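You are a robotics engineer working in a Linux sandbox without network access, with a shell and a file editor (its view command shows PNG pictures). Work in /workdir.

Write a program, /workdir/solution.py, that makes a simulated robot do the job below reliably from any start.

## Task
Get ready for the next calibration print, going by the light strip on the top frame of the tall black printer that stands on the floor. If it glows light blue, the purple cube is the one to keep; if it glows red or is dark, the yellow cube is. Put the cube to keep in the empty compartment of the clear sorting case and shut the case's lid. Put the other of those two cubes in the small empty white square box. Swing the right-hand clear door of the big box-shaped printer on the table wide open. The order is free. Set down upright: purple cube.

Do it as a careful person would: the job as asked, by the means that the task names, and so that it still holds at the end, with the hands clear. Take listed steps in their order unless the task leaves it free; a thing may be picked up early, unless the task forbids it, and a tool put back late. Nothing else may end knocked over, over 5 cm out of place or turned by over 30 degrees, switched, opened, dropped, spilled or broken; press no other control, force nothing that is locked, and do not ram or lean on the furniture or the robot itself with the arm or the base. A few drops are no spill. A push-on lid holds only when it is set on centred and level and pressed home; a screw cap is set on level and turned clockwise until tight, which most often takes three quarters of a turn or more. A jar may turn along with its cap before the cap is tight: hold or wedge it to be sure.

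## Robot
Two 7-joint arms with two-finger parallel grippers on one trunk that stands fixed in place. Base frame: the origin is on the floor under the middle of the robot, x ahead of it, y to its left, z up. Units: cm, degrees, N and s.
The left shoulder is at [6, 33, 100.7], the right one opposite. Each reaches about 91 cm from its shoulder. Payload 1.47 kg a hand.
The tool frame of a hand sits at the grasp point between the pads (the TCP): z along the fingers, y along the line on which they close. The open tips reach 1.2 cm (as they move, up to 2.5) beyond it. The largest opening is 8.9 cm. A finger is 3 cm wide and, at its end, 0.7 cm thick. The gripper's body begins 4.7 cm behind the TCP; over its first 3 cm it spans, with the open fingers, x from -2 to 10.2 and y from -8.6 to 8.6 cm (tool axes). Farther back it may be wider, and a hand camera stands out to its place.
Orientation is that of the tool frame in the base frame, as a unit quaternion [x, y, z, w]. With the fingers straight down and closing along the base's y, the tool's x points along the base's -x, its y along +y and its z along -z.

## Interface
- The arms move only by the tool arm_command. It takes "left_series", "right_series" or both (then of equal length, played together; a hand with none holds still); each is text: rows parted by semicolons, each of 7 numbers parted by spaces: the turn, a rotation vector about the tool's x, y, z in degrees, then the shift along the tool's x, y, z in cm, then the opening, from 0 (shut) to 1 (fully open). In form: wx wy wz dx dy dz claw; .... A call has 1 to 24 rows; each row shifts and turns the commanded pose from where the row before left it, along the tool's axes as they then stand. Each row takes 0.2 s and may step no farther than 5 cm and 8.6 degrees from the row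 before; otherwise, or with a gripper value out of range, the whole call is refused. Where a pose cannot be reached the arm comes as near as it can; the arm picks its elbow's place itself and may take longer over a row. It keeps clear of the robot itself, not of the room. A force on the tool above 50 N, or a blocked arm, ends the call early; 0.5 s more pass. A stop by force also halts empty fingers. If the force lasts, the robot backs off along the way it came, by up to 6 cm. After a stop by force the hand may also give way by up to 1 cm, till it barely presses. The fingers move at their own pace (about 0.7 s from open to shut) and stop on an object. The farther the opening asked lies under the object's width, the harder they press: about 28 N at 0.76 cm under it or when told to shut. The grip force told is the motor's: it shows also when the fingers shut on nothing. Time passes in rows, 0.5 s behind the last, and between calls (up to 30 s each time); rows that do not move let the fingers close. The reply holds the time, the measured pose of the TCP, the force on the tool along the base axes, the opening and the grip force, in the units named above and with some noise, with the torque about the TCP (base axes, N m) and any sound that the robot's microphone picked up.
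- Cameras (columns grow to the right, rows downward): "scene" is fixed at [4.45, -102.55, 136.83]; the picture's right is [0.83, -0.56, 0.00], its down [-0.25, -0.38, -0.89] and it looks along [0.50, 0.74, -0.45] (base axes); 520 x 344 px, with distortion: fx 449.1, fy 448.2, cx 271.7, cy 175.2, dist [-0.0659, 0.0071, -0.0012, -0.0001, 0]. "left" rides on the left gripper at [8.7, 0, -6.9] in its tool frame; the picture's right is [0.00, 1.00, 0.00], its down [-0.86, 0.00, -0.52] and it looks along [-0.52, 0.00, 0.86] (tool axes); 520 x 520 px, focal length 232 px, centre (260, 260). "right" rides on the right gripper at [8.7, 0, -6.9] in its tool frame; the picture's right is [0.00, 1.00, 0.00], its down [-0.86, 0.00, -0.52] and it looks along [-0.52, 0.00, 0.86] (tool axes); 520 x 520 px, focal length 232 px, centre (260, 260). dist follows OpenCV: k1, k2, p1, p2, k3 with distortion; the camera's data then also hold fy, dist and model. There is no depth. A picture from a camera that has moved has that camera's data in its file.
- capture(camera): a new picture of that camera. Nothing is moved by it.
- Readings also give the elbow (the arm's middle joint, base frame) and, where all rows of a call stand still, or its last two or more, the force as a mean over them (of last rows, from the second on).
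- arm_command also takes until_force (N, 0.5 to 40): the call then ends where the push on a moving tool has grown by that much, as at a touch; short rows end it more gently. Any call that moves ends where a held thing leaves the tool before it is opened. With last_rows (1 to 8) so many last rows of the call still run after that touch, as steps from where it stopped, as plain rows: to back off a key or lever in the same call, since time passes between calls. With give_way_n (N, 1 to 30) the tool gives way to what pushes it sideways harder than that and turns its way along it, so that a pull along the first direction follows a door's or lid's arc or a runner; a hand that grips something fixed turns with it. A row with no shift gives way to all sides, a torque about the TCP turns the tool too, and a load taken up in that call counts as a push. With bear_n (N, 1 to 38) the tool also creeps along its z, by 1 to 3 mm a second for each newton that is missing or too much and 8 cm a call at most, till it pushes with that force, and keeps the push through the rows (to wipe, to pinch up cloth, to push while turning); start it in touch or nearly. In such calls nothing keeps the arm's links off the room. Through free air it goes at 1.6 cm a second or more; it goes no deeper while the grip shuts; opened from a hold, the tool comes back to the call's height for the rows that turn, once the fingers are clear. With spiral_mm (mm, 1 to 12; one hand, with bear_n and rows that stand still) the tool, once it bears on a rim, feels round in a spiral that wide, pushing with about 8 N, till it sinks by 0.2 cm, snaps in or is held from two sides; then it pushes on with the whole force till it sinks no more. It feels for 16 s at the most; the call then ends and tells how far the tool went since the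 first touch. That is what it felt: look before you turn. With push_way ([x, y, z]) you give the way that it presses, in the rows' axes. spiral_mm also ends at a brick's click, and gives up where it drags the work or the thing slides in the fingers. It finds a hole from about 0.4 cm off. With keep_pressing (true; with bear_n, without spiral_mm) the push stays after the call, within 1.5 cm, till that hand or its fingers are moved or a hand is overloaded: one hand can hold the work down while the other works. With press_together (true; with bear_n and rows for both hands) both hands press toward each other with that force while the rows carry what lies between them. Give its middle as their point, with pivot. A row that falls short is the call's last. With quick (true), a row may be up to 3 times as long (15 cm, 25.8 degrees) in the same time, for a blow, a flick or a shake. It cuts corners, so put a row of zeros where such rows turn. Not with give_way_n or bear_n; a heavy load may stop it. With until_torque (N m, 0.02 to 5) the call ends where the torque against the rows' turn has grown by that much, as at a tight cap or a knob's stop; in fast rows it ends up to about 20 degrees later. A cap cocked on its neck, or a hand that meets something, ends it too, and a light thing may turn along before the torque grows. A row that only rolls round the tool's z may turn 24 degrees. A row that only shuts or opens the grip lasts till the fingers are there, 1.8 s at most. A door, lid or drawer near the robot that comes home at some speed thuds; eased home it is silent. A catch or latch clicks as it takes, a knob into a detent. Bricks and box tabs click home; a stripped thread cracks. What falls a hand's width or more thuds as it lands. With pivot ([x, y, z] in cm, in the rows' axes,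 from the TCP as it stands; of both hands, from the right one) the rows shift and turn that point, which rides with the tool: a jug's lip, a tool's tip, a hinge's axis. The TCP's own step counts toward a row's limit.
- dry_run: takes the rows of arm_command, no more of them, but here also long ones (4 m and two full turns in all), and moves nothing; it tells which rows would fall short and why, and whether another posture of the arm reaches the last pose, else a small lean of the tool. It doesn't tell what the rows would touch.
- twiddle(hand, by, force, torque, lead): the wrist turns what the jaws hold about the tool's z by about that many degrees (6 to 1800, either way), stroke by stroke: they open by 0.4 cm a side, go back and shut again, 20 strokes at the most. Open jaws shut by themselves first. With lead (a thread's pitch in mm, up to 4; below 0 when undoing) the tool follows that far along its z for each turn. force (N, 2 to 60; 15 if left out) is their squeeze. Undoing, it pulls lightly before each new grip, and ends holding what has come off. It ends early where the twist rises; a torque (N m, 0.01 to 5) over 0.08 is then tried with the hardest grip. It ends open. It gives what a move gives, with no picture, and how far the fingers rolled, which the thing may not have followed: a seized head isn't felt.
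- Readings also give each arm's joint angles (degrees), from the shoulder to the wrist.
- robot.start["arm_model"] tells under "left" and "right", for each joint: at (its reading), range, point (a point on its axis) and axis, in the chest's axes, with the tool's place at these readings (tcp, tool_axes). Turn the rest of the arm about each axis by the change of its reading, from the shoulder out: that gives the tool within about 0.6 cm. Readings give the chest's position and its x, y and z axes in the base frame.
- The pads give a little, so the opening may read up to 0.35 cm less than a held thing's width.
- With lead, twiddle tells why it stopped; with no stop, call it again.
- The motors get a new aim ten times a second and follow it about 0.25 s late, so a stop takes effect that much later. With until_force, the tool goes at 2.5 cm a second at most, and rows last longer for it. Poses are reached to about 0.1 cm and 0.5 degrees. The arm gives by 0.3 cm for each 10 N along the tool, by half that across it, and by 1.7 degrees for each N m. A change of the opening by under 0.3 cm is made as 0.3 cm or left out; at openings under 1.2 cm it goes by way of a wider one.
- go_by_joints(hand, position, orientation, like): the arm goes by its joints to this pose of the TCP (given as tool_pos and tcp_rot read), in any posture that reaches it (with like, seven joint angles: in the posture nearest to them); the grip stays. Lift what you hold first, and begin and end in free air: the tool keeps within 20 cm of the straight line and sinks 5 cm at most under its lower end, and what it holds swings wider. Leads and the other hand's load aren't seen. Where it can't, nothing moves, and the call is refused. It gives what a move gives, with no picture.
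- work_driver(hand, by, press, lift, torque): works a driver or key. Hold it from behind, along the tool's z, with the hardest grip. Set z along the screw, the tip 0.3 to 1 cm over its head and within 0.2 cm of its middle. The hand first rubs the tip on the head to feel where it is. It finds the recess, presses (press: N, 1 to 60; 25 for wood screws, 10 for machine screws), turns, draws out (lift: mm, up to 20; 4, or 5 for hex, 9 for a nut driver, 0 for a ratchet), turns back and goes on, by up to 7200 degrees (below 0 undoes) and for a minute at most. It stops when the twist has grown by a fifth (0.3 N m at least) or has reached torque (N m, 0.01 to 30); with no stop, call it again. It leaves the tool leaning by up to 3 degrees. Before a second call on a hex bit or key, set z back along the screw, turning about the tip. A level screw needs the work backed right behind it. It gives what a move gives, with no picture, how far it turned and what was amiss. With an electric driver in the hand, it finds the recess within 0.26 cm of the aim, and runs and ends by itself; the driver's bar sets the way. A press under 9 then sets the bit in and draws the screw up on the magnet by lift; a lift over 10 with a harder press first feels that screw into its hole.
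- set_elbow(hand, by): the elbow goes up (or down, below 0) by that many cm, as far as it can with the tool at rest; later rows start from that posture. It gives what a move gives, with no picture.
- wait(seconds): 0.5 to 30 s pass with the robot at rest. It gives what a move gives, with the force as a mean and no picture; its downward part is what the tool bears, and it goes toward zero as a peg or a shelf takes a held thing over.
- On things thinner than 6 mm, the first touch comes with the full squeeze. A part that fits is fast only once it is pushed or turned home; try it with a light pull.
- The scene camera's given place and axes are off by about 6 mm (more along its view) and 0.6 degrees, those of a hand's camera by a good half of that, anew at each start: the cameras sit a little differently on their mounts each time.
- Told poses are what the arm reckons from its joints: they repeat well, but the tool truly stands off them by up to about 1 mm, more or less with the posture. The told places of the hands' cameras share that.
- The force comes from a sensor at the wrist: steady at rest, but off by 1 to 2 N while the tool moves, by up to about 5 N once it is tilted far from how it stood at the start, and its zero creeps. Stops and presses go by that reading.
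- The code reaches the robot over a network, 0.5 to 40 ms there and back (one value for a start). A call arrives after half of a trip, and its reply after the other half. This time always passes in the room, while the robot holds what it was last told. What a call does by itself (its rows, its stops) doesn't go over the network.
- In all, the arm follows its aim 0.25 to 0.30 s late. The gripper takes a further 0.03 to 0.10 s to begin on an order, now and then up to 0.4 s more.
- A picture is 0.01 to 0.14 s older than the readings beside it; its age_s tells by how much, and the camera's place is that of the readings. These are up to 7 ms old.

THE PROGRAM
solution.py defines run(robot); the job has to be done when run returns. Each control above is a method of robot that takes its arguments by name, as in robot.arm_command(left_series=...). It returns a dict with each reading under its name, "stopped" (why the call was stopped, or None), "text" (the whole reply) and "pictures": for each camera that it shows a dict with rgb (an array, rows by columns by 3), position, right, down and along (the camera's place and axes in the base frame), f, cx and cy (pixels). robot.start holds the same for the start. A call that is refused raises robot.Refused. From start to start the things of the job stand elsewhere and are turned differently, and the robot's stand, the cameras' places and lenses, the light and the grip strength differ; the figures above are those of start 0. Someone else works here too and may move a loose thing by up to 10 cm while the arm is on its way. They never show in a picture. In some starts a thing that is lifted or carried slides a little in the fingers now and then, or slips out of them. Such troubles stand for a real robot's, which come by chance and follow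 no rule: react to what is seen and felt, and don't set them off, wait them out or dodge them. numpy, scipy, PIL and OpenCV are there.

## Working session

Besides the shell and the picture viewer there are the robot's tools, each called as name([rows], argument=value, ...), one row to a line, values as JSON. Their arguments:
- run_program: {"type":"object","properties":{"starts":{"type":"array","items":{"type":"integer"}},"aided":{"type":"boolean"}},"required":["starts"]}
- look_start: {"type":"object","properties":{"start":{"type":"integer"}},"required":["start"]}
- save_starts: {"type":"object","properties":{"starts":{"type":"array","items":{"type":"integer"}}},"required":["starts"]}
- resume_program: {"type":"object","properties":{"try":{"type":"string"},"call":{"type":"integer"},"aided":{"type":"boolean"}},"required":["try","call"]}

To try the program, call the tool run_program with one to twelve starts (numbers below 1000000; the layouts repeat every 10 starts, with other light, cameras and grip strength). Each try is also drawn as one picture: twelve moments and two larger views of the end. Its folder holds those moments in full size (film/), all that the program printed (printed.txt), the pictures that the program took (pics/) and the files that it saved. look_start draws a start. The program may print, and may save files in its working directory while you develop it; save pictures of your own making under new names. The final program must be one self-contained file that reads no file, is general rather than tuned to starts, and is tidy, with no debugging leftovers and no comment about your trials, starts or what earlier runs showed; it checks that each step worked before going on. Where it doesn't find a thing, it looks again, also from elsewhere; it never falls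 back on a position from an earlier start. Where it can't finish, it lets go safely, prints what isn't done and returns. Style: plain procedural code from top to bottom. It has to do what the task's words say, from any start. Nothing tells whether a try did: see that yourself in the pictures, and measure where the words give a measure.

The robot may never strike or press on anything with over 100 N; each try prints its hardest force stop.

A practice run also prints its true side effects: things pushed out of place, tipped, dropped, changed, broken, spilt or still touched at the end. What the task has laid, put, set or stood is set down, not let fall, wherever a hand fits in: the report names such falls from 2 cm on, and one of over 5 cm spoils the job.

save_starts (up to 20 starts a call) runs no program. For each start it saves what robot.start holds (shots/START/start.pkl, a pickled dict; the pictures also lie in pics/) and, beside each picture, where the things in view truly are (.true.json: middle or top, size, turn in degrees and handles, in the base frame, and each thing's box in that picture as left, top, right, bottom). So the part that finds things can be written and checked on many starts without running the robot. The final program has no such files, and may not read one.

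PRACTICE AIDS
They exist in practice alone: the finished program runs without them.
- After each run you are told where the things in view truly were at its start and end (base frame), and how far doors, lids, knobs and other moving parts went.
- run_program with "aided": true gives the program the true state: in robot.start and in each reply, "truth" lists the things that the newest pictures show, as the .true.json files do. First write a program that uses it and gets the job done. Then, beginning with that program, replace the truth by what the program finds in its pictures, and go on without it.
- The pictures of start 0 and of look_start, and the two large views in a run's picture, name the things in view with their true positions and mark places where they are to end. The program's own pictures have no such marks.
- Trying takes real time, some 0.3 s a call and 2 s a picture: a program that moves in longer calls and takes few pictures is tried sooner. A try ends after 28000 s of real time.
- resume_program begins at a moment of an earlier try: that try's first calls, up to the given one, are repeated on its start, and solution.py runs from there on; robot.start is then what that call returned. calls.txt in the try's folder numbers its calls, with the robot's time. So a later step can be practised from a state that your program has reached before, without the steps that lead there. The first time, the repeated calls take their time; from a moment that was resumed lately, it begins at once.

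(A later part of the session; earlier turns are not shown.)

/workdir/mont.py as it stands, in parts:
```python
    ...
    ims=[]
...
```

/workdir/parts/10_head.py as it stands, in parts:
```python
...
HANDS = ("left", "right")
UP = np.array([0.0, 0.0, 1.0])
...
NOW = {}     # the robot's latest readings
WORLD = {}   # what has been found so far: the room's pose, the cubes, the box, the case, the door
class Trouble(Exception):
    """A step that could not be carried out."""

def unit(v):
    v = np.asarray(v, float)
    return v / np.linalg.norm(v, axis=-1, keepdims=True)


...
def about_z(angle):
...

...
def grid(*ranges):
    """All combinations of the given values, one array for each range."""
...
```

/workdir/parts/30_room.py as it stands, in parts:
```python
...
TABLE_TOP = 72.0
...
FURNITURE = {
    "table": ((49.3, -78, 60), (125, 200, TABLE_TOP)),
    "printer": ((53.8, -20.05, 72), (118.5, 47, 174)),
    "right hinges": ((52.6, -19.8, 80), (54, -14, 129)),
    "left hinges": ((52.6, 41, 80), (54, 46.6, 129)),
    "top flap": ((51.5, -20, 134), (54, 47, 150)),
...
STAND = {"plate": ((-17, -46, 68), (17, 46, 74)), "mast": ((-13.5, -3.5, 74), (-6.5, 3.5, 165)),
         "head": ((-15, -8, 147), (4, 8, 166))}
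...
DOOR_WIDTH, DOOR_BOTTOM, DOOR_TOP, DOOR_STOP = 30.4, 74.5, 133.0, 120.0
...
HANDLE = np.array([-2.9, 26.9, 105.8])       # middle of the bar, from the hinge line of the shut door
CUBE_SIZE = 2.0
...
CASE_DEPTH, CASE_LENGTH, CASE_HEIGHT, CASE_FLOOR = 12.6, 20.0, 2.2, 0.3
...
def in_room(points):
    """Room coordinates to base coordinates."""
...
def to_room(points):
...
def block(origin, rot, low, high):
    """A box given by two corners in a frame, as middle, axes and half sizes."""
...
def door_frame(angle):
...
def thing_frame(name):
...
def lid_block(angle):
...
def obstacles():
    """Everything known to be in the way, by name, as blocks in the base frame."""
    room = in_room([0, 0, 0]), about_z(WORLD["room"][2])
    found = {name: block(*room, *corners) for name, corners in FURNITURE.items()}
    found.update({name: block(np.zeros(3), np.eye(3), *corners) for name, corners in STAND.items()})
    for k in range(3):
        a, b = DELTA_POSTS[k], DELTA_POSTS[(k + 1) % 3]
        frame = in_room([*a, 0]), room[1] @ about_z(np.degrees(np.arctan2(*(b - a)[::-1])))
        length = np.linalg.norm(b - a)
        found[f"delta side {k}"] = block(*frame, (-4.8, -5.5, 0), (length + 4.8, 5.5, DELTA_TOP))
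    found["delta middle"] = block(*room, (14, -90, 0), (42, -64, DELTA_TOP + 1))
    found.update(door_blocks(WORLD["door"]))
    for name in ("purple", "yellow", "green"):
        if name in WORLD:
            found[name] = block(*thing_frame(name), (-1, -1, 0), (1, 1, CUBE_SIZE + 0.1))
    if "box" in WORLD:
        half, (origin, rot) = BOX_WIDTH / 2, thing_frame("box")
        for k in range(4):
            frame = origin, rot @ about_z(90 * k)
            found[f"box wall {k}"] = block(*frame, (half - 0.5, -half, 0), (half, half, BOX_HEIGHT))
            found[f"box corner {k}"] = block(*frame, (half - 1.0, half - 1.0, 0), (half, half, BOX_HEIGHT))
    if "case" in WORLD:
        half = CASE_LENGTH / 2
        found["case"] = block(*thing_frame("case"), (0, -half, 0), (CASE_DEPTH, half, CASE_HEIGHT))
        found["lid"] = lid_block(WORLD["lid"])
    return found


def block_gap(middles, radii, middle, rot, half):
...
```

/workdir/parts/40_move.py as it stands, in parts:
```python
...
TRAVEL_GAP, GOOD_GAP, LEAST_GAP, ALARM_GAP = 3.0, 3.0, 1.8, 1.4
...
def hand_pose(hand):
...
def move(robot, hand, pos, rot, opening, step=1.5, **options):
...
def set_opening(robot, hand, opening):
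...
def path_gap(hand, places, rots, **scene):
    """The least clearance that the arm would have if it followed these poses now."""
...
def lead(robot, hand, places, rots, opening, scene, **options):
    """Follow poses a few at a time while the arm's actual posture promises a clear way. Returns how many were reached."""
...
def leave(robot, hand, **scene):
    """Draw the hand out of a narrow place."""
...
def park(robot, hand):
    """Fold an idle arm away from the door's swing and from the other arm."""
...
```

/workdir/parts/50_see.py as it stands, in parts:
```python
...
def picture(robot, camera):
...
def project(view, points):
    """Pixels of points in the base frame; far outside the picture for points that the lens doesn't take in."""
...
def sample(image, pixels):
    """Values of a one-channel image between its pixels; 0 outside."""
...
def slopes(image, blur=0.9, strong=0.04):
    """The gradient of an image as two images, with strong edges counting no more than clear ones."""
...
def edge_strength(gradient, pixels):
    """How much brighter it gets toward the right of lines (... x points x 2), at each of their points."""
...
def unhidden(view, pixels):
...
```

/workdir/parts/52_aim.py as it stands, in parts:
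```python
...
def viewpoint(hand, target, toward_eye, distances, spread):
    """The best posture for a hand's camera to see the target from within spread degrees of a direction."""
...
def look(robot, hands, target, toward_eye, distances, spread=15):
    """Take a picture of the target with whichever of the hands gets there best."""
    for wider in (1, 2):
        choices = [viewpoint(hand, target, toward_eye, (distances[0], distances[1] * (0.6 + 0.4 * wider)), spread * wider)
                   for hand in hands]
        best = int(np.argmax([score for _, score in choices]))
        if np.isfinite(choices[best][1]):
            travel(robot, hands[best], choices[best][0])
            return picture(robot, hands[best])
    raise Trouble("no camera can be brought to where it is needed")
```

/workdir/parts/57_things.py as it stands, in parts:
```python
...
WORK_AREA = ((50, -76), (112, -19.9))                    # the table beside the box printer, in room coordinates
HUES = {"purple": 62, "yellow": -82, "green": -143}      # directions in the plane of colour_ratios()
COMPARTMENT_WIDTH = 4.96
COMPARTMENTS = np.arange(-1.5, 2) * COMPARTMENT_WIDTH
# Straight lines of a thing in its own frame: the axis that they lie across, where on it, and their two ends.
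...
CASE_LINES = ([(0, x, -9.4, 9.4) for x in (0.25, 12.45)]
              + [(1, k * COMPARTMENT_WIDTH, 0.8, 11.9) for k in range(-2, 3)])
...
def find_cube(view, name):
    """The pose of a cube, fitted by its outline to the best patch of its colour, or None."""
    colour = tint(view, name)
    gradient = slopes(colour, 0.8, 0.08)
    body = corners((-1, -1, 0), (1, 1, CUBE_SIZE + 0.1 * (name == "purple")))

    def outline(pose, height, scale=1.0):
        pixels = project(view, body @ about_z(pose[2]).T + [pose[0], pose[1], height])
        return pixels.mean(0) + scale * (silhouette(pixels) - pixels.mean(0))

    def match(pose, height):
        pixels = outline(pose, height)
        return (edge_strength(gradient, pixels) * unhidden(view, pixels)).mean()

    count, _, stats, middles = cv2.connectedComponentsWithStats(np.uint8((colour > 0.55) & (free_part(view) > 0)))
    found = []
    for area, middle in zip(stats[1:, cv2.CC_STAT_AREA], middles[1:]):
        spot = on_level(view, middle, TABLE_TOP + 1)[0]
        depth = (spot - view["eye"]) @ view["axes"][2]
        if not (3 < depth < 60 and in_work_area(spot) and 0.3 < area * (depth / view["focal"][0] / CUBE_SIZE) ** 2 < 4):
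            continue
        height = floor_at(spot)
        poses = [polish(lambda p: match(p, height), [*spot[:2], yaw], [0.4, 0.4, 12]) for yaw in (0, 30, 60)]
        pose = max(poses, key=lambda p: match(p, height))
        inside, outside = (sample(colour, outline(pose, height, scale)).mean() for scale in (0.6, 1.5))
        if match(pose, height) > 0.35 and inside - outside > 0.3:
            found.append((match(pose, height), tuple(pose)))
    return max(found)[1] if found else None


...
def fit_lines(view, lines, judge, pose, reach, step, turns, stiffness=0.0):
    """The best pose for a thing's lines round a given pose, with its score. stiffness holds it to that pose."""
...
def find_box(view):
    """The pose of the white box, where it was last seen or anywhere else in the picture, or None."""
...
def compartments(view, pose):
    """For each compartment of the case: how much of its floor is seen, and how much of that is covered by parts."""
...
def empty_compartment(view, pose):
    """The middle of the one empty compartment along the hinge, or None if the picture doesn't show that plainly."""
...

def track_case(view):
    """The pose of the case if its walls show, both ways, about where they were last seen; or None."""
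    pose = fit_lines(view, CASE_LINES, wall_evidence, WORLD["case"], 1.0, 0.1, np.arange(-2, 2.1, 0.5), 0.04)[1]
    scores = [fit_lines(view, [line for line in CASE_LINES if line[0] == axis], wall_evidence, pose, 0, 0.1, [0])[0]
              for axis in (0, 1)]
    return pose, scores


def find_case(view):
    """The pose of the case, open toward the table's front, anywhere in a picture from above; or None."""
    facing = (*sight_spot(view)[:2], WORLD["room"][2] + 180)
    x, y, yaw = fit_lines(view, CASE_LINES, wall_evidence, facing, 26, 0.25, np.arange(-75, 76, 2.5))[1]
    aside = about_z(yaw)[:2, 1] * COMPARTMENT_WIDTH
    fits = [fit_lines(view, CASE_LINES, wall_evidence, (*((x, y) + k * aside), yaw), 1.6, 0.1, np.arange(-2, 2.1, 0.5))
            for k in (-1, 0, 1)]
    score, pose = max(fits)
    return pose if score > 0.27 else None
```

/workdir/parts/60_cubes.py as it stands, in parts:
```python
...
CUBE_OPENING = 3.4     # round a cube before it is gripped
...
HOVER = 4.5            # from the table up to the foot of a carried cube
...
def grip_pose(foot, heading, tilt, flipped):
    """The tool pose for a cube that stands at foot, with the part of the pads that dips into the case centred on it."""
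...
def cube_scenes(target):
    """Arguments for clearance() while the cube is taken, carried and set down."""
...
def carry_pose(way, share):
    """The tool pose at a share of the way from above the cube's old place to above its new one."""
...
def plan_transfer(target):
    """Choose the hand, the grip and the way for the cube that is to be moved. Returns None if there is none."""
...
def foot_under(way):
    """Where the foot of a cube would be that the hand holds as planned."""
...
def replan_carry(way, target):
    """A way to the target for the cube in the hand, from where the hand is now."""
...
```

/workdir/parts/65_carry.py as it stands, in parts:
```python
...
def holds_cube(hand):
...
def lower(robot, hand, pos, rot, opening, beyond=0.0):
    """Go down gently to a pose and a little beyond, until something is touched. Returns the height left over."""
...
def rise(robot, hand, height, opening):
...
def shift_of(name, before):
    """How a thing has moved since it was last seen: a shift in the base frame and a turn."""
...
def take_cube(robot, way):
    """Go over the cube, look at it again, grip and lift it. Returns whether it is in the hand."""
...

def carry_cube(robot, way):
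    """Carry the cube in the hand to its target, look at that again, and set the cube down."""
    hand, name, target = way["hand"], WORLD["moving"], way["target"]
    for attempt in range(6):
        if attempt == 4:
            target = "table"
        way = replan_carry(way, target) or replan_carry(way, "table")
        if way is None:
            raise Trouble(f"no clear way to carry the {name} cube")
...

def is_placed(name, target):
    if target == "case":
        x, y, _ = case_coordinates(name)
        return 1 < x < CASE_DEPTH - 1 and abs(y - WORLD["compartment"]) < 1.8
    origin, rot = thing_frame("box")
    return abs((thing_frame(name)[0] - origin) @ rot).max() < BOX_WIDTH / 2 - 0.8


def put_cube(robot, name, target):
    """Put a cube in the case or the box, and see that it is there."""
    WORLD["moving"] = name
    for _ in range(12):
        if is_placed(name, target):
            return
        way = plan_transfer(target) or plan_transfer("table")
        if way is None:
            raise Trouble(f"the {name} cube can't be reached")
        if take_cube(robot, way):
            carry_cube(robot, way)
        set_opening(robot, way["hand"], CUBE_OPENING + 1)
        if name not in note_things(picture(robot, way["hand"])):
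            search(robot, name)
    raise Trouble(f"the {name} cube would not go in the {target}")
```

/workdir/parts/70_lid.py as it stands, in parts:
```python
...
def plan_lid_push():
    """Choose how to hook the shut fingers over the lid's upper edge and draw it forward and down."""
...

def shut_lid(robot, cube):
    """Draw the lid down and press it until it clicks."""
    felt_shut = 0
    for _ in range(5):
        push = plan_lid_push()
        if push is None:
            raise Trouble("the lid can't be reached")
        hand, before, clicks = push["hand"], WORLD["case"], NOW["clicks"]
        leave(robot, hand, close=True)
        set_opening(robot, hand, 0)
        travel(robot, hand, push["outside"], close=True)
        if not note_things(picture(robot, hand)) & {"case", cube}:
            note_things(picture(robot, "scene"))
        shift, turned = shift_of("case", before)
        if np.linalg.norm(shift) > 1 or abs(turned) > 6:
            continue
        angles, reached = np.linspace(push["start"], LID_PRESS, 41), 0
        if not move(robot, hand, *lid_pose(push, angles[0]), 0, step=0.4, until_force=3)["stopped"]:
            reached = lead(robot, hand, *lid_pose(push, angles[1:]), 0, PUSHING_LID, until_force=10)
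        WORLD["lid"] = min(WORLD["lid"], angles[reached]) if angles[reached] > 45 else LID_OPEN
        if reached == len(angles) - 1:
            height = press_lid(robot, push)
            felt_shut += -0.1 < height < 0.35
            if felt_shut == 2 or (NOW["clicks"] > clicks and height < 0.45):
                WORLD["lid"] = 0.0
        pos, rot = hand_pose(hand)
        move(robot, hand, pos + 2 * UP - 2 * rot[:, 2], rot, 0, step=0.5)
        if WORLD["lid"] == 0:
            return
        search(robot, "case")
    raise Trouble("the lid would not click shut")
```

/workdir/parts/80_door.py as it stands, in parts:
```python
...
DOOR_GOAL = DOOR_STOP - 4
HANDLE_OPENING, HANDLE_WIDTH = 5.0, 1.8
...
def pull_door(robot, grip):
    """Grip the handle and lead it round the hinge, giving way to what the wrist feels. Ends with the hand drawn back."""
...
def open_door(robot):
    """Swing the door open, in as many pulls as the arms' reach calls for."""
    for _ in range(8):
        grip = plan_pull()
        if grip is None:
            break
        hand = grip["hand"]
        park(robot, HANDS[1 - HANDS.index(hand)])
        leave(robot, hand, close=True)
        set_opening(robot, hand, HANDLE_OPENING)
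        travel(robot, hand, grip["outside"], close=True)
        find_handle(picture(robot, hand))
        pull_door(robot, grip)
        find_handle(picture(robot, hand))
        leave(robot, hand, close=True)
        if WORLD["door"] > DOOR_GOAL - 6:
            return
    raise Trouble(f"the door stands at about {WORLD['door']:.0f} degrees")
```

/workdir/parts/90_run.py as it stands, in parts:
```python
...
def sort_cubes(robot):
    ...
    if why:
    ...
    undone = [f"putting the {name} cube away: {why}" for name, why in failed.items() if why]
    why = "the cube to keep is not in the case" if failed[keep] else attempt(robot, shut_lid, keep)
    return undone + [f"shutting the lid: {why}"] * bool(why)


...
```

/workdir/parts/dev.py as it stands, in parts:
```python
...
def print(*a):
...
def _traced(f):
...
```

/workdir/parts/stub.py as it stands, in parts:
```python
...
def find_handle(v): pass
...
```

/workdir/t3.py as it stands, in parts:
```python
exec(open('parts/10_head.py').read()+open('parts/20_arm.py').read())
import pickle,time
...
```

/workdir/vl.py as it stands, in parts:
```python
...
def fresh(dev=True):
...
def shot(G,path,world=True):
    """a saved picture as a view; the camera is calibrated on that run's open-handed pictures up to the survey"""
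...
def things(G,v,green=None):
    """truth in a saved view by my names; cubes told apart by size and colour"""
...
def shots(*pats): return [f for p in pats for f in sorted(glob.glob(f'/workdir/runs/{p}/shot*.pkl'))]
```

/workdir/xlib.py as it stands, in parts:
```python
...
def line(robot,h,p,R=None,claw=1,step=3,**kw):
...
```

View /workdir/v/a.png

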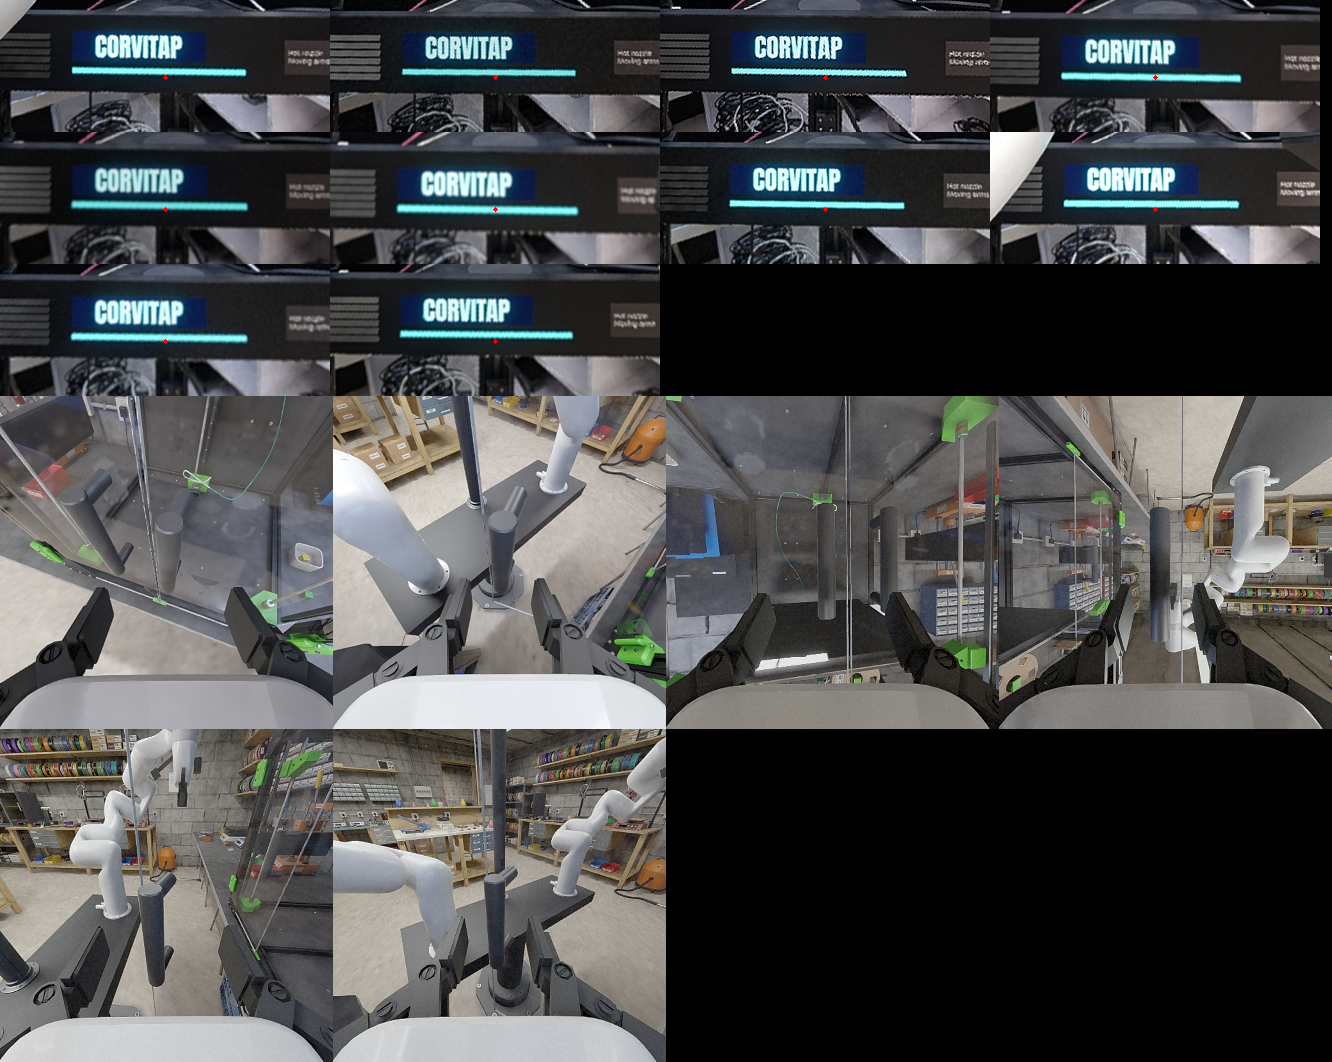

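```bash
cd /workdir && python - <<'E'
s=open('parts/57_things.py').read()
a=s.index('def track_case');b=s.index('def find_case')
s=s[:a]+'''def track_case(view, least=(0.27, 0.12)):
    """The pose of the case if its walls show, both ways, about where they were last seen; or None."""
    pose = fit_lines(view, CASE_LINES, wall_evidence, WORLD["case"], 1.0, 0.1, np.arange(-2, 2.1, 0.5), 0.1)[1]
    scores = [fit_lines(view, [line for line in CASE_LINES if line[0] == axis], wall_evidence, pose, 0, 0.1, [0])[0]
              for axis in (0, 1)]
    return pose if np.all(np.greater(scores, least)) else None


'''+s[b:]
s=s.replace('''    return max(found)[1] if found else None
''','''    if not found:
        return None
    score, pose = max(found)
    agrees = name in WORLD and np.linalg.norm(np.subtract(pose, WORLD[name])[:2]) < 2.5
    return WORLD[name] if score < CLEAR_OUTLINE and agrees and name != WORLD.get("moving") else pose
''')
s=s.replace("COMPARTMENT_WIDTH = 4.96\n","CLEAR_OUTLINE = 0.6                                      # a cube that matches less than this is partly hidden\nCOMPARTMENT_WIDTH = 4.96\n")
s+='''

def note_printer_wall(view):
    """Correct the room's place by the foot of the box printer's dark side wall, where a picture shows it from near by."""
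    x, y, z = to_room(view["eye"])
    wall, shifts = FURNITURE["printer"][0][1], np.arange(-0.8, 0.81, 0.04)
    if y < wall - 2 and np.hypot(y - wall, z - TABLE_TOP) < 22:
        shift, along = grid(shifts, np.linspace(max(x - 14, 56), x + 14, 40))
        pixels = project(view, in_room(np.c_[along, wall + shift, np.full(len(along), TABLE_TOP)])).reshape(len(shifts), -1, 2)
        strength = (edge_strength(slopes(view["brightness"], strong=0.15), pixels) * unhidden(view, pixels)).mean(1)
        if strength.max() > 0.15:
            WORLD["room"] = (*in_room([0, shifts[strength.argmax()], 0])[:2], WORLD["room"][2])


def note_things(view, from_above=False):
    """Bring WORLD up to date with a hand camera's picture. Returns the names of the things found in it."""
    note_printer_wall(view)
    case = track_case(view) if "case" in WORLD and not from_above else None
    if from_above:
        case = find_case(view)
        compartment = WORLD.get("compartment") or (case and empty_compartment(view, case))
        case = case if compartment else None
        WORLD.update({"compartment": compartment} if case else {})
    found = {"case": case, "box": find_box(view)}
    WORLD.update({name: pose for name, pose in found.items() if pose})
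    found.update({name: find_cube(view, name) for name in HUES if not (view["holding"] and name == WORLD["moving"])})
    WORLD.update({name: pose for name, pose in found.items() if pose})
    return {name for name, pose in found.items() if pose}


def search(robot, names, hands=HANDS):
    """Look down at the table from one place after another until all the named things have been seen."""
    missing = set(names)
    for k, spot in enumerate(SEARCH_SPOTS * 2):
        known = [name for name in sorted(missing) if name in WORLD]
        target = in_room([*spot, TABLE_TOP])
        if known and k % 3 == 0:
            origin, rot = thing_frame(known[0])
            target = origin + rot[:, 0] * CASE_DEPTH / 2 * (known[0] == "case")
        toward_eye = about_z(WORLD["room"][2]) @ [-0.35, -0.1 if to_room(target)[1] > -45 else 0.1, 1]
        try:
            missing -= note_things(look(robot, hands if k < 4 else HANDS, target, toward_eye, (28, 38)), from_above=True)
        except Unreachable:
            continue
        if not missing:
            return
    raise Trouble(f"could not find: {', '.join(sorted(missing))}")


def survey(robot):
    """Move the farther arm out of the way and find the things on the table."""
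    spot = in_room([*SEARCH_SPOTS[0], TABLE_TOP])
    worth = [viewpoint(hand, spot, about_z(WORLD["room"][2]) @ [-0.35, -0.1, 1], (28, 38), 15)[1] for hand in HANDS]
    near = int(np.argmax(worth))
    park(robot, HANDS[1 - near])
    search(robot, ("case", "box", "purple", "yellow"), [HANDS[near]])


# ---------------------------------------------------------------- the light strip

STRIP_ENDS = np.array([[17.7, -58.0, 91.5], [9.1, -71.9, 91.5]])   # in room coordinates


def strip_colour(view):
    """What the strip shows in a picture: light blue, red or dark; None if the frame that bears it isn't in sight."""
    height, share = grid(np.arange(-1.6, 1.61, 0.1), np.linspace(0.1, 0.9, 60))
    points = STRIP_ENDS[0] + share[:, None] * (STRIP_ENDS[1] - STRIP_ENDS[0]) + height[:, None] * UP
    pixels = project(view, in_room(points)).reshape(-1, 60, 2)
    red, green, blue = (sample(view["rgb"][..., k].astype(np.float32), pixels) for k in range(3))
    glows = {"light blue": (np.minimum(green, blue) > 130) & (red < 0.87 * np.minimum(green, blue)),
             "red": (red > 110) & (np.maximum(green, blue) < 0.75 * red)}
    for colour, lit in glows.items():
        if cv2.dilate(np.uint8(lit), np.ones((5, 1), np.uint8)).mean(1).max() > 0.85:   # the logo is much shorter
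            return colour
    frame = (np.maximum(red, np.maximum(green, blue)) < 110) & unhidden(view, pixels)
    return "dark" if frame[4:24].mean() > 0.7 else None


def read_strip(robot):
    """Look at the strip. It only counts as dark once it has looked so from two places."""
    colours = []
    for aside in (0, 25, -25, 10, -10):
        toward_eye = about_z(WORLD["room"][2] + aside) @ [-0.8, 0.5, 0.6]
        try:
            colours.append(strip_colour(look(robot, HANDS, in_room(STRIP_ENDS.mean(0)), toward_eye, (25, 35))))
        except Unreachable:
            continue
        if colours[-1] in ("light blue", "red") or colours.count("dark") == 2:
            WORLD["strip"] = colours[-1]
            return
    raise Trouble("the light strip could not be seen")


# ---------------------------------------------------------------- the door's handle

def handle_scores(view, angles):
    """How plainly both sides of the handle's bar show in a picture, for each door angle."""
    angle, outward = grid(angles, np.arange(-0.6, 0.61, 0.1))
    origin, rot = door_frame(angle)
    bars = origin + rot @ HANDLE + rot[..., 1] * outward[:, None]
    across = unit(np.cross(bars - view["eye"], UP)) * HANDLE_WIDTH / 2
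    gradient, sides = slopes(view["brightness"], 1.2, 0.012), []
    for side in (across, -across):
        pixels = project(view, (bars + side)[:, None] + np.linspace(-6, 6, 32)[:, None] * UP)
        strength = edge_strength(gradient, pixels) * unhidden(view, pixels)
        sides.append(abs(strength.reshape(-1, 4, 8).mean(2)).mean(1))
    return np.sqrt(sides[0] * sides[1]).reshape(len(angles), -1).max(1)
'''
s=s.replace("HUES = {","SEARCH_SPOTS = [(73, -39), (72, -32), (70, -47), (84, -34), (62, -38), (92, -40)]\nHUES = {")
open('parts/57_things.py','w').write(s)
s=open('parts/10_head.py').read()
s=s.replace('''def unit(v)''','''class Unreachable(Trouble):
    """A place that no arm can get to."""


def unit(v)''')
open('parts/10_head.py','w').write(s)
s=open('parts/52_aim.py').read()
s=s.replace('raise Trouble("no camera','raise Unreachable("no camera')
open('parts/52_aim.py','w').write(s)
E
cat > t36.py <<'E'
from vl import *
G=fresh();globals().update({k:G[k] for k in G if not k.startswith('__')})
for f in shots(*sys.argv[1:]):
    v=shot(G,f);i=int(f.split('start')[1].split('/')[0]);tr=tl.STAND[i%10]
    if v['camera']=='scene': continue
    if v['who']=='read_strip': print(f[-21:],strip_colour(v))
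    elif v['who']=='open_door':
        a=[t['now'] for t in v['truth'] if t['name']=='cube printer right door'];A=np.arange(0,120.1,.25);s=handle_scores(v,A)
        a=a[0] if a else WORLD['door'];near=abs(A-a)<3
        print(f[-21:],'door',a,'near %.2f at %.1f'%(s[near].max(),A[near][s[near].argmax()]),'far %.2f at %.1f'%(s[abs(A-a)>8].max(),A[abs(A-a)>8][s[abs(A-a)>8].argmax()]))
    else:
        def err(): 
            P=to_room(v['eye'])*[1,0,0]+[0,-20.05,0];return ((in_room(P)-[*tr[:2],0])@about_z(tr[2]))[1]+20.05
        r=WORLD['room'];e0=err();note_printer_wall(v)
        if WORLD['room']!=r: print('   ',f[-13:-4],'wall %.2f -> %.2f'%(e0,err()),to_room(v['eye']).round())
E
python t36.py '012*' '013*'
```

```text
012_start4/shot01.pkl light blue
    t4/shot03 wall -0.04 -> 0.32 [ 75. -33.  83.]
    t4/shot04 wall -0.04 -> 0.48 [ 75. -32.  83.]
    t4/shot05 wall -0.04 -> 0.36 [ 75. -31.  83.]
012_start4/shot10.pkl door 0.0 near 0.70 at 0.5 far 0.30 at 11.5
012_start4/shot11.pkl door 115.7 near 0.78 at 113.2 far 0.45 at 84.5
012_start5/shot01.pkl light blue
    t5/shot03 wall 0.15 -> 0.63 [ 80. -24.  91.]
    t5/shot06 wall 0.17 -> 0.49 [ 71. -35.  82.]
    t5/shot07 wall 0.17 -> 0.49 [ 71. -35.  82.]
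    t5/shot08 wall 0.17 -> 0.45 [ 71. -38.  83.]
012_start5/shot12.pkl door 0.0 near 0.58 at 0.0 far 0.69 at 10.0
012_start5/shot13.pkl door 72.6 near 0.82 at 69.8 far 0.79 at 20.2
012_start5/shot14.pkl door 72.0 near 0.75 at 69.8 far 0.82 at 13.8
012_start5/shot15.pkl door 117.7 near 0.73 at 117.5 far 0.74 at 44.0
13_start20/shot01.pkl light blue
13_start21/shot01.pkl light blue
    21/shot03 wall 0.00 -> 0.52 [ 63. -38.  82.]
    21/shot04 wall 0.02 -> 0.38 [ 72. -32.  81.]
    21/shot05 wall 0.02 -> 0.38 [ 72. -32.  81.]
13_start22/shot03.pkl light blue
    22/shot05 wall 0.10 -> 0.46 [ 61. -34.  83.]
    22/shot06 wall 0.10 -> 0.46 [ 61. -34.  83.]
    22/shot07 wall 0.09 -> 0.49 [ 71. -38.  84.]
    22/shot08 wall 0.08 -> 0.48 [ 75. -34.  84.]
    22/shot09 wall 0.08 -> 0.44 [ 75. -34.  84.]
13_start23/shot01.pkl light blue
    23/shot03 wall -0.27 -> 0.53 [ 73. -37.  85.]
    23/shot04 wall -0.26 -> 0.54 [ 77. -38.  85.]
    23/shot05 wall -0.26 -> 0.54 [ 77. -38.  84.]
    23/shot08 wall -0.27 -> 0.53 [ 73. -35.  84.]
13_start26/shot01.pkl light blue
    26/shot06 wall -0.03 -> 0.41 [ 77. -33.  82.]
    26/shot07 wall -0.03 -> 0.41 [ 77. -33.  82.]
13_start27/shot01.pkl light blue
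    27/shot03 wall 0.12 -> 0.44 [ 55. -34.  82.]
    27/shot04 wall 0.12 -> 0.44 [ 55. -34.  82.]
    27/shot05 wall 0.09 -> 0.61 [ 66. -38.  82.]
    27/shot06 wall 0.07 -> 0.47 [ 77. -37.  83.]
    27/shot07 wall 0.07 -> 0.47 [ 77. -37.  82.]
13_start28/shot01.pkl light blue
    28/shot03 wall 0.30 -> 0.78 [ 66. -30.  89.]
    28/shot04 wall 0.29 -> 0.77 [ 91. -27.  89.]
    28/shot05 wall 0.29 -> 0.81 [ 90. -27.  89.]
13_start29/shot01.pkl light blue
    29/shot03 wall 0.10 -> 0.30 [ 63. -34.  81.]
    29/shot04 wall 0.05 -> 0.37 [ 74. -36.  82.]
    29/shot05 wall 0.05 -> 0.37 [ 74. -36.  82.]
    29/shot06 wall 0.07 -> 0.47 [ 69. -28.  86.]
```

```bash
cd /workdir && python - <<'E'
s=open('parts/57_things.py').read()
a=s.index('def note_printer_wall');b=s.index('def search(')
s=s[:a]+'''def note_things(view, from_above=False):
    """Bring WORLD up to date with a hand camera's picture. Returns the names of the things found in it."""
    case = find_case(view) if from_above else track_case(view)
    if case and "compartment" not in WORLD:
        empty = empty_compartment(view, case)
        WORLD.update({} if empty is None else {"compartment": empty})
    found = {"case": case if "compartment" in WORLD else None, "box": find_box(view)}
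    WORLD.update({name: pose for name, pose in found.items() if pose})
    found.update({name: find_cube(view, name) for name in HUES if not (view["holding"] and name == WORLD["moving"])})
    WORLD.update({name: pose for name, pose in found.items() if pose})
    return {name for name, pose in found.items() if pose}


'''+s[b:]
s+='''

def door_as_thought(view):
    """Whether the handle shows where it should. If it plainly shows elsewhere, the door's angle is corrected."""
    angles = np.arange(0, DOOR_STOP + 0.1, 0.25)
    scores = handle_scores(view, angles)
    if scores[abs(angles - WORLD["door"]) < 4].max() > 0.35 or scores.max() < 0.6:
        return True
    WORLD["door"] = angles[scores.argmax()]
    return False
'''
open('parts/57_things.py','w').write(s)

s=open('parts/80_door.py').read()
s=s.replace('''        find_handle(picture(robot, hand))
        pull_door(robot, grip)
        find_handle(picture(robot, hand))
        leave(robot, hand, close=True)
        if WORLD["door"] > DOOR_GOAL - 6:
            return''','''        if not door_as_thought(picture(robot, hand)):
            continue
        pull_door(robot, grip)
        stayed = door_as_thought(picture(robot, hand))
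        leave(robot, hand, close=True)
        if stayed and WORLD["door"] > DOOR_GOAL - 6:
            return''')
open('parts/80_door.py','w').write(s)

s=open('parts/30_room.py').read()
s=s.replace('''        found["lid"] = lid_block(WORLD["lid"])
''','''        found["lid"] = lid_block(WORLD["lid"])
    else:
        found["what may stand on the table"] = block(*room, (54, -62, TABLE_TOP), (112, -20, TABLE_TOP + 16))
''')
open('parts/30_room.py','w').write(s)

s=open('parts/70_lid.py').read()
s=s.replace('''        hand, before, clicks = push["hand"], WORLD["case"], NOW["clicks"]''','''        hand, clicks = push["hand"], NOW["clicks"]''')
a=s.index('        if not note_things(picture(robot, hand)) &');b=s.index('        angles, reached =')
s=s[:a]+'''        if not searched and not track_case(picture(robot, hand), least=(0.05, 0.05)):
            search(robot, ["case"])
            searched = True
            continue
'''+s[b:]
s=s.replace('''    felt_shut = 0
''','''    felt_shut, searched = 0, False
''').replace('search(robot, "case")','search(robot, ["case"])').replace('def shut_lid(robot, cube)','def shut_lid(robot)')
open('parts/70_lid.py','w').write(s)
s=open('parts/90_run.py').read()
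s=s.replace('attempt(robot, shut_lid, keep)','attempt(robot, shut_lid)')
open('parts/90_run.py','w').write(s)

s=open('parts/65_carry.py').read()
a=s.index('def carry_cube');b=s.index('def is_placed')
s=s[:a]+'''def sees_target(view, target):
    """Whether a picture from over the box or the case shows it, and the compartment still empty."""
    if target not in note_things(view):
        return False
    return target == "box" or compartments(view, WORLD["case"])[1][COMPARTMENTS == WORLD["compartment"]][0] < 0.03


def carry_cube(robot, way, trusted):
    """Carry the cube in the hand to its target, look at that again, and set the cube down.

    If the target doesn't show and its place isn't trusted, the cube is set on the table and False is returned.
    """
    hand, name, target, found = way["hand"], WORLD["moving"], way["target"], True
    for attempt in range(7):
        way = attempt < 4 and found and replan_carry(way, target) or replan_carry(way, "table")
        if way is None:
            raise Trouble(f"no clear way to carry the {name} cube")
        target = way["target"]
        length = np.linalg.norm(way["end"] - way["start"]) + 2 * np.linalg.norm(way["bend"])
        shares = np.linspace(0, 1, 2 + int(way["lag"] * max(length / 1.2, abs(way["spin"]) / 5)))[1:]
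        lead(robot, hand, *carry_pose(way, shares), 0, cube_scenes(target)[1])
        pos, rot = grip_pose(way["end"], way["heading"] + way["spin"], way["tilt"], way["flipped"])
        WORLD[name] = (*foot_under(way)[:2], WORLD[name][2])
        if not holds_cube(hand):
            return found
        if np.linalg.norm(hand_pose(hand)[0][:2] - pos[:2]) > 1:
            continue
        if target != "table":
            before = WORLD[target]
            found = sees_target(picture(robot, hand), target) or trusted
            shift, turned = shift_of(target, before)
            if not found or np.linalg.norm(shift) > 0.8 or abs(turned) > (4 if target == "case" else 15):
                continue
            spin = about_z(turned if target == "case" else 0)
            pos, rot = thing_frame(target)[0] + spin @ (pos + shift - thing_frame(target)[0]), spin @ rot
        drop = TABLE_TOP + HOVER - way["end"][2]
        if path_gap(hand, pos + np.linspace(drop, 0, 4)[:, None] * UP, [rot] * 4, **cube_scenes(target)[2]) < ALARM_GAP:
            continue
        move(robot, hand, pos + drop * UP, rot, 0)
        left_over = lower(robot, hand, pos, rot, 0, beyond=0.5)
        opening = 0 if left_over > 1.5 and holds_cube(hand) else CUBE_SIZE + 0.8
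        if opening:
            set_opening(robot, hand, opening)
        rise(robot, hand, drop - left_over, opening)
        if opening:
            return found
    raise Trouble(f"found no place to set the {name} cube down")


'''+s[b:]
a=s.index('def put_cube')
s=s[:a]+'''def put_cube(robot, name, target):
    """Put a cube in the case or the box, and see that it is there."""
    WORLD["moving"], trusted = name, False
    for _ in range(12):
        if is_placed(name, target):
            return
        way = plan_transfer(target) or plan_transfer("table")
        if way is None:
            raise Trouble(f"the {name} cube can't be reached")
        found = not take_cube(robot, way) or carry_cube(robot, way, trusted)
        set_opening(robot, way["hand"], CUBE_OPENING + 1)
        if name not in note_things(picture(robot, way["hand"])):
            search(robot, [name])
        if not found:
            before = WORLD[target]
            search(robot, [target])
            trusted = np.linalg.norm(shift_of(target, before)[0]) < 0.8
    raise Trouble(f"the {name} cube would not go in the {target}")
'''
open('parts/65_carry.py','w').write(s)
E
cat >> parts/dev.py <<'E'
def _true(view):
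    out={}
    for t in view.get('truth') or []:
        n=t['name']
        if n=='test cube':
            n='purple' if t['size'][2]>2.05 else 'green' if np.hypot(*(to_room(t['centre'])[:2]-(72,-28)))<1.2 else 'yellow'
            out[n]=(*t['centre'][:2],t['yaw'],t['centre'][2],t['tilt'])
        if n=='mould box': out['box']=(*t['centre'][:2],t['yaw'])
        if n=='sorting case lid': out['case']=(*t['pivot'][:2],np.degrees(np.arctan2(t['axis'][1],t['axis'][0]))+90)
    return out
_note=note_things
def note_things(view,from_above=False):
    old=dict(WORLD);seen=_note(view,from_above);T=_true(view);x=[]
    for n in sorted(seen):
        e=np.hypot(*np.subtract(WORLD[n],T[n][:3])[:2]) if n in T else -1
        x.append('%s %s'%(n,np.array(WORLD[n]))+(' e%.2f'%e if n in T else ''))
        if e>0.7: print('ERROR t=%.0f'%NOW['time'],n,'%.1f'%e)
        if n in old and np.hypot(*np.subtract(old[n],WORLD[n])[:2])>1.5 and n!=WORLD.get('moving'): print('MOVED t=%.0f'%NOW['time'],n,np.array(old[n]),np.array(WORLD[n]))
    print('   seen',' | '.join(x))
    if view['holding'] and WORLD['moving'] in T:
        t=T[WORLD['moving']];pos,rot=view['tool'];print('   held',(np.array([t[0],t[1],t[3]])-pos)@rot,'tilt',t[4])
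    return seen
_search=search
def search(robot,names,hands=HANDS):
    if len(names)<4: print('SEARCH t=%.0f'%NOW['time'],names)
    return _search(robot,names,hands)
for _n in ('track_case','door_as_thought','carry_cube','strip_colour'): globals()[_n]=_traced(globals()[_n])
E
mv parts/stub.py old_stub.py; sh mk.sh; python t16.py 2>&1 | tail -22; cat t6.py | head -30
```

```text
0 5.99 [-0.2   0.21 -0.15  0.21 -0.21  0.17 -0.12] 2.5s
1 7.22 [0.35 0.02 0.28 0.01 0.36 0.07 0.16] 2.3s
2 2.41 [ 0.06  0.2  -0.01  0.19  0.06  0.25  0.14] 2.4s
3 6.52 [ 0.04  0.15  0.06  0.16  0.03  0.13 -0.05] 2.3s
4 5.77 [ 0.18 -0.2   0.27 -0.19  0.17 -0.26 -0.19] 2.5s
5 4.66 [-0.26  0.41 -0.22  0.42 -0.27  0.38 -0.09] 2.3s
6 5.53 [ 0.07  0.05  0.09  0.05  0.07  0.04 -0.04] 2.1s
7 5.25 [0.12 0.06 0.01 0.05 0.14 0.15 0.23] 2.1s
8 6.90 [-0.04 -0.12 -0.12 -0.13 -0.03 -0.07  0.16] 2.1s
9 6.42 [-0.12  0.01 -0.06  0.01 -0.13 -0.04 -0.13] 2.1s
10 5.90 [ 0.    0.08 -0.13  0.07  0.02  0.19  0.28] 2.3s
11 6.66 [ 0.01  0.01  0.12  0.02  0.   -0.07 -0.23] 2.1s
12 2.49 [-0.08 -0.08 -0.3  -0.1  -0.06  0.09  0.47] 2.3s
13 6.27 [0.33 0.22 0.15 0.2  0.35 0.36 0.39] 2.2s
14 5.20 [-0.28  0.16 -0.4   0.15 -0.27  0.25  0.25] 2.5s
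15 6.60 [-0.16  0.13 -0.06  0.14 -0.17  0.05 -0.22] 2.1s
16 5.19 [ 0.05 -0.22  0.08 -0.21  0.05 -0.24 -0.06] 2.1s
17 5.83 [ 0.02  0.13 -0.09  0.12  0.03  0.21  0.22] 1.9s
18 5.05 [ 0.17 -0.    0.22  0.    0.16 -0.04 -0.1 ] 2.7s
19 6.36 [0.15 0.15 0.15 0.15 0.15 0.15 0.  ] 2.3s
[ 0.02  0.07 -0.01  0.07  0.02  0.09  0.05] [0.17 0.15 0.18 0.15 0.17 0.17 0.2 ]
import fake,glob,time,sys,numpy as np
src=''.join(open(f).read() for f in sorted(glob.glob('parts/[1-8]*.py')))+open('parts/dev.py').read()
for i in map(int,sys.argv[1:]):
    G=fake.load(src);r=fake.Fake(G,i);G['truth_world'](r);W=G['WORLD']
    if i: del W['green']
    for cube,t in (('purple','case'),('yellow','box'),('yellow','case'),('purple','box')):
      W['moving']=cube
      for t in (t,'table'):
        t0=time.time();w=G['plan_transfer'](t)
        print(i,cube,t,'%.1fs'%(time.time()-t0),w and ('%s score %.2f tilt %d flip %d head %d spin %d back %.1f skew %d'%(w['hand'],w['score'],w['tilt'],w['flipped'],G['wrap'](w['heading']),w['spin'],w['back'],w['skew']),w['gaps'][[0,-1]].round(1),w['gaps'].min().round(1)))
        if w: break
```

```bash
cd /workdir && cat > t6.py <<'E'
from vl import *
G=fresh();globals().update({k:G[k] for k in G if not k.startswith('__')})
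for run in sys.argv[1:]:
    f=[f for f in shots(run) if shot(G,f)['who']=='survey'][0];v=shot(G,f);T=things(G,v);i=int(f.split('start')[1].split('/')[0])
    WORLD.update({k:tuple(t[:3]) for k,t in T.items()});WORLD['compartment']=2.48;WORLD['room']=tl.STAND[i%10];out=[]
    for cube,t in (('yellow','box'),('purple','case'),('purple','box'),('yellow','case')):
      WORLD['moving']=cube
      for t in (t,'table'):
        t0=time.time();w=plan_transfer(t)
        out.append('%s>%s %s'%(cube[0],t,w and '%s %.1f t%d g%.1f'%(w['hand'][0],w['score'],w['tilt'],w['gaps'].min())))
        if w: break
    p=plan_lid_push();print(i%10,' | '.join(out),'| lid',p and (p['hand'],round(float(p['gap']),1)),'%.1fs'%(time.time()-t0),flush=True)
E
(python t6.py 013_start2{0,1,2,3} 012_start4 > o1.txt 2>&1 &  python t6.py 012_start5 013_start2{6,7,8,9} > o2.txt 2>&1; wait); cat o1.txt o2.txt
```

```text
0 y>box r 1.8 t35 g2.4 | p>case r 3.4 t0 g3.3 | p>box r 1.9 t30 g2.5 | y>case r 3.3 t0 g3.8 | lid ('right', 3.3) 2.3s
1 y>box r 1.4 t30 g2.2 | p>case r 2.9 t10 g3.6 | p>box r 1.2 t30 g2.2 | y>case r 3.3 t15 g3.2 | lid ('right', 2.2) 2.0s
2 y>box l 2.5 t25 g2.6 | p>case l 3.4 t10 g3.9 | p>box l 2.6 t20 g2.5 | y>case l 3.0 t25 g3.1 | lid ('left', 3.7) 2.4s
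3 y>box r 2.6 t10 g2.5 | p>case r 3.4 t5 g3.6 | p>box r 3.2 t5 g2.9 | y>case r 3.4 t10 g3.2 | lid ('right', 4.0) 2.6s
4 y>box r 1.8 t20 g2.5 | p>case r 3.4 t0 g3.8 | p>box r 2.0 t25 g2.5 | y>case r 2.4 t20 g3.4 | lid ('right', 3.3) 2.2s
5 y>box r 1.3 t45 g2.2 | p>case r 1.7 t25 g2.5 | p>box r 0.6 t40 g1.8 | y>case r 2.2 t30 g3.0 | lid ('right', 2.9) 1.7s
6 y>box r 0.6 t20 g2.1 | p>case r 3.5 t0 g3.8 | p>box r 2.1 t25 g2.4 | y>case r 2.0 t15 g3.9 | lid ('right', 3.2) 2.0s
7 y>box r 1.9 t25 g2.5 | p>case r 2.7 t5 g3.9 | p>box r 1.5 t30 g2.5 | y>case r 3.3 t0 g3.8 | lid ('right', 3.3) 2.4s
8 y>box r 2.1 t30 g2.5 | p>case r 3.0 t10 g3.9 | p>box r 1.7 t30 g2.5 | y>case r 3.4 t0 g3.8 | lid ('right', 3.1) 2.5s
9 y>box r 1.7 t20 g2.6 | p>case r 3.5 t0 g3.8 | p>box r 2.2 t20 g2.6 | y>case r 2.3 t20 g2.9 | lid ('right', 3.1) 2.5s
```

run_program(starts=[30], aided=true)

```text
start 30: the program ran to its end; ended at 244 s after 136 calls; force stops 0; side effects: none; picture: runs/014_start30/film.png
truly, at the start (base frame, cm): test cube middle [63.4, -29.2, 73.1], turned -94.0 degrees; sorting case compartment top [67.5, -50.8, 72.3], turned -114.0 degrees; sorting case lid middle [75.4, -51.6, 81.0], turned to 100.0 degrees (shut 0.0, open 170.0); test cube middle [67.0, -32.4, 73.0], turned -3.0 degrees; mould box middle [86.3, -32.1, 73.8], turned -116.0 degrees; cube printer right door middle [54.1, -1.0, 103.7], turned to 0.0 degrees (shut 0.0, open 120.0); delta printer plug middle [49.0, -66.6, 115.9], turned -150.0 degrees; hanging socket bar middle [50.5, -69.0, 124.5], turned -150.0 degrees; cube printer left door middle [54.1, 27.7, 103.7], turned to 0.0 degrees (shut 0.0, open 120.0)
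truly, at the end (base frame, cm): test cube middle [64.6, -49.6, 73.4], turned -114.0 degrees; sorting case compartment top [67.5, -50.8, 72.3], turned -114.0 degrees; sorting case lid middle [68.3, -48.5, 74.5], turned to 0.9 degrees (shut 0.0, open 170.0); test cube middle [86.5, -32.2, 73.4], turned 15.0 degrees; mould box middle [86.3, -32.1, 73.8], turned -116.0 degrees; cube printer right door middle [38.9, -23.4, 103.7], turned to 116.1 degrees (shut 0.0, open 120.0); cube printer left door middle [54.1, 27.7, 103.7], turned to 0.0 degrees (shut 0.0, open 120.0); delta printer plug middle [49.0, -66.6, 115.9], turned -150.0 degrees; hanging socket bar middle [50.5, -69.0, 124.5], turned -150.0 degrees
truly, parts that move: sorting case lid turns from 0 (shut) to 170 (open) degrees: 100 at the start, 0.6 to 100 on the way, 0.9 at the end; cube printer right door turns from 0 (shut) to 120 (open) degrees: 0 at the start, 0 to 116.1 on the way, 116.1 at the end; cube printer left door turns from 0 (shut) to 120 (open) degrees: 0 at the start, 0 to 0 on the way, 0 at the end; cube printer bed slides from -40 (shut) to 340 (open) mm: 0.1 at the start, 0.1 to 0.1 on the way, 0.1 at the end
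The light strip is light blue, so the purple cube is the one to keep.
The job is done.
```

```bash
cd /workdir && grep -v "^  t=.* go_\|^  t=.* arm" runs/014_start30/log.txt | cut -c1-230
```

```text
>> locate_room [] 5.78123254153654 2.1s
>> attempt [] None 2.7s
  picture 1 right ['look', 'read_strip']
>> strip_colour [] light blue 0.0s
>> attempt [] None 0.8s
  picture 2 right ['look', 'search']
   seen box [ 86.21 -32.2   64.  ] e0.14 | case [ 74.24 -51.16 155.81] e0.09 | green [ 72.03 -28.04   1.31] e0.05 | purple [ 63.39 -29.3   89.63] e0.10 | yellow [ 67.02 -32.46  -0.73] e0.06
>> attempt [] None 3.6s
The light strip is light blue, so the purple cube is the one to keep.
>> plan_transfer ['box'] {'score': (1.78), 'hand': 'right', 'target': 'box', 'start': ([ 67.09, -32.85,  72.  ]), 'heading': (99.27), 'tilt': (20.0), 'flipped': (0.0), 'back': (0.4), 'skew': (10.0), 'cost': (0.99), 'end': ([ 85.82
  picture 3 right ['take_cube', 'g']
>> track_case [] None 0.2s
   seen green [ 71.96 -28.06   2.91] e0.08 | purple [ 63.39 -29.3   89.63] e0.10 | yellow [ 66.99 -32.53  -3.35] e0.13
>> take_cube [] True 0.7s
>> replan_carry ['box'] None 0.2s
>> replan_carry ['table'] {'score': (4.88), 'hand': 'right', 'target': 'table', 'start': ([ 67.03, -32.96,  76.47]), 'heading': (-263.66), 'cost': (0.0), 'tilt': (20.0), 'flipped': (0.0), 'back': (0.4), 'end': ([ 56.25, -39.12,  7
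>> carry_cube [] True 0.7s
  picture 4 right ['put_cube', 'attempt']
>> track_case [] None 0.2s
   seen green [ 71.94 -27.93   1.04] e0.09 | yellow [ 56.25 -38.5    0.39] e0.12
>> plan_transfer ['box'] {'score': (2.47), 'hand': 'right', 'target': 'box', 'start': ([ 56.25, -38.5 ,  72.  ]), 'heading': (0.39), 'tilt': (35.0), 'flipped': (0.0), 'back': (0.0), 'skew': (0.0), 'cost': (0.43), 'end': ([ 86.21, 
  picture 5 right ['take_cube', 'g']
>> track_case [] None 0.2s
   seen green [ 72.02 -27.87  88.18] e0.13 | purple [ 63.19 -29.18   0.25] e0.21 | yellow [ 56.04 -38.4    0.56] e0.26
>> take_cube [] True 0.8s
>> replan_carry ['box'] {'score': (2.37), 'hand': 'right', 'target': 'box', 'start': ([ 56.02, -38.38,  76.51]), 'heading': (0.37), 'cost': (0.0), 'tilt': (35.0), 'flipped': (0.0), 'back': (0.0), 'end': ([ 86.21, -32.2 ,  72.3 ]),
  picture 6 right ['carry_cube', 'g']
>> track_case [] None 0.2s
   seen box [ 86.21 -32.2   64.  ] e0.14
   held [ 0.55 -0.06  2.45] tilt 0
>> carry_cube [] True 0.7s
  picture 7 right ['put_cube', 'attempt']
>> track_case [] None 0.1s
   seen box [ 86.12 -32.16  64.  ] e0.19 | yellow [ 86.96 -32.11  14.5 ] e0.47
>> attempt ['yellow', 'box'] None 7.1s
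>> plan_transfer ['case'] {'score': (3.41), 'hand': 'right', 'target': 'case', 'start': ([ 63.19, -29.18,  72.  ]), 'heading': (90.25), 'tilt': (10.0), 'flipped': (0.0), 'back': (0.0), 'skew': (0.0), 'cost': (0.39), 'end': ([ 64.5
  picture 8 right ['take_cube', 'g']
>> track_case [] None 0.1s
   seen green [ 72.01 -28.02   1.42] e0.02 | purple [ 63.39 -29.3   -3.13] e0.10
>> take_cube [] True 0.7s
>> replan_carry ['case'] {'score': (3.82), 'hand': 'right', 'target': 'case', 'start': ([ 63.32, -29.38,  76.34]), 'heading': (86.99), 'cost': (0.0), 'tilt': (10.0), 'flipped': (0.0), 'back': (0.0), 'end': ([ 64.56, -49.53,  72.3 
  picture 9 right ['carry_cube', 'g']
>> track_case [] ((74.23822395126281), (-51.162572761205524), (156.31316393163127)) 0.2s
   seen case [ 74.24 -51.16 156.31] e0.09
   held [-0.03  0.02  2.21] tilt 0
>> carry_cube [] True 0.8s
  picture 10 right ['put_cube', 'attempt']
>> track_case [] ((74.14664845943676), (-51.12239902231034), (156.31316393163127)) 0.1s
   seen case [ 74.15 -51.12 156.31] e0.15 | green [ 71.84 -27.92   4.69] | purple [ 64.48 -49.68  66.17] e0.08
>> attempt ['purple', 'case'] None 3.5s
>> attempt ['yellow', 'box'] None 0.0s
>> attempt ['purple', 'case'] None 0.0s
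>> plan_lid_push [] {'score': (1.95), 'gap': (3.21), 'hand': 'right', 'start': (120.0), 'side': (-7.0), 'swivel': (0.0), 'tilt': (25.0), 'flipped': (1.0)} 1.1s
  picture 11 right ['shut_lid', 'attempt']
>> track_case [] ((74.4213749349149), (-51.242920238995886), (156.31316393163127)) 0.1s
>> press_lid [] 0.22561852914915903 0.0s
>> attempt [] None 1.6s
>> plan_pull [] {'score': (16.83), 'hand': 'right', 'end': (116.0), 'swivel': (20.0), 'tilt': (60.0), 'flipped': (0.0), 'rise': (-1.5)} 4.2s
  picture 12 right ['open_door', 'attempt']
>> door_as_thought [] True 0.1s
>> pull_door [] None 0.3s
  picture 13 right ['open_door', 'attempt']
>> door_as_thought [] True 0.1s
>> attempt [] None 5.4s
The job is done.
```

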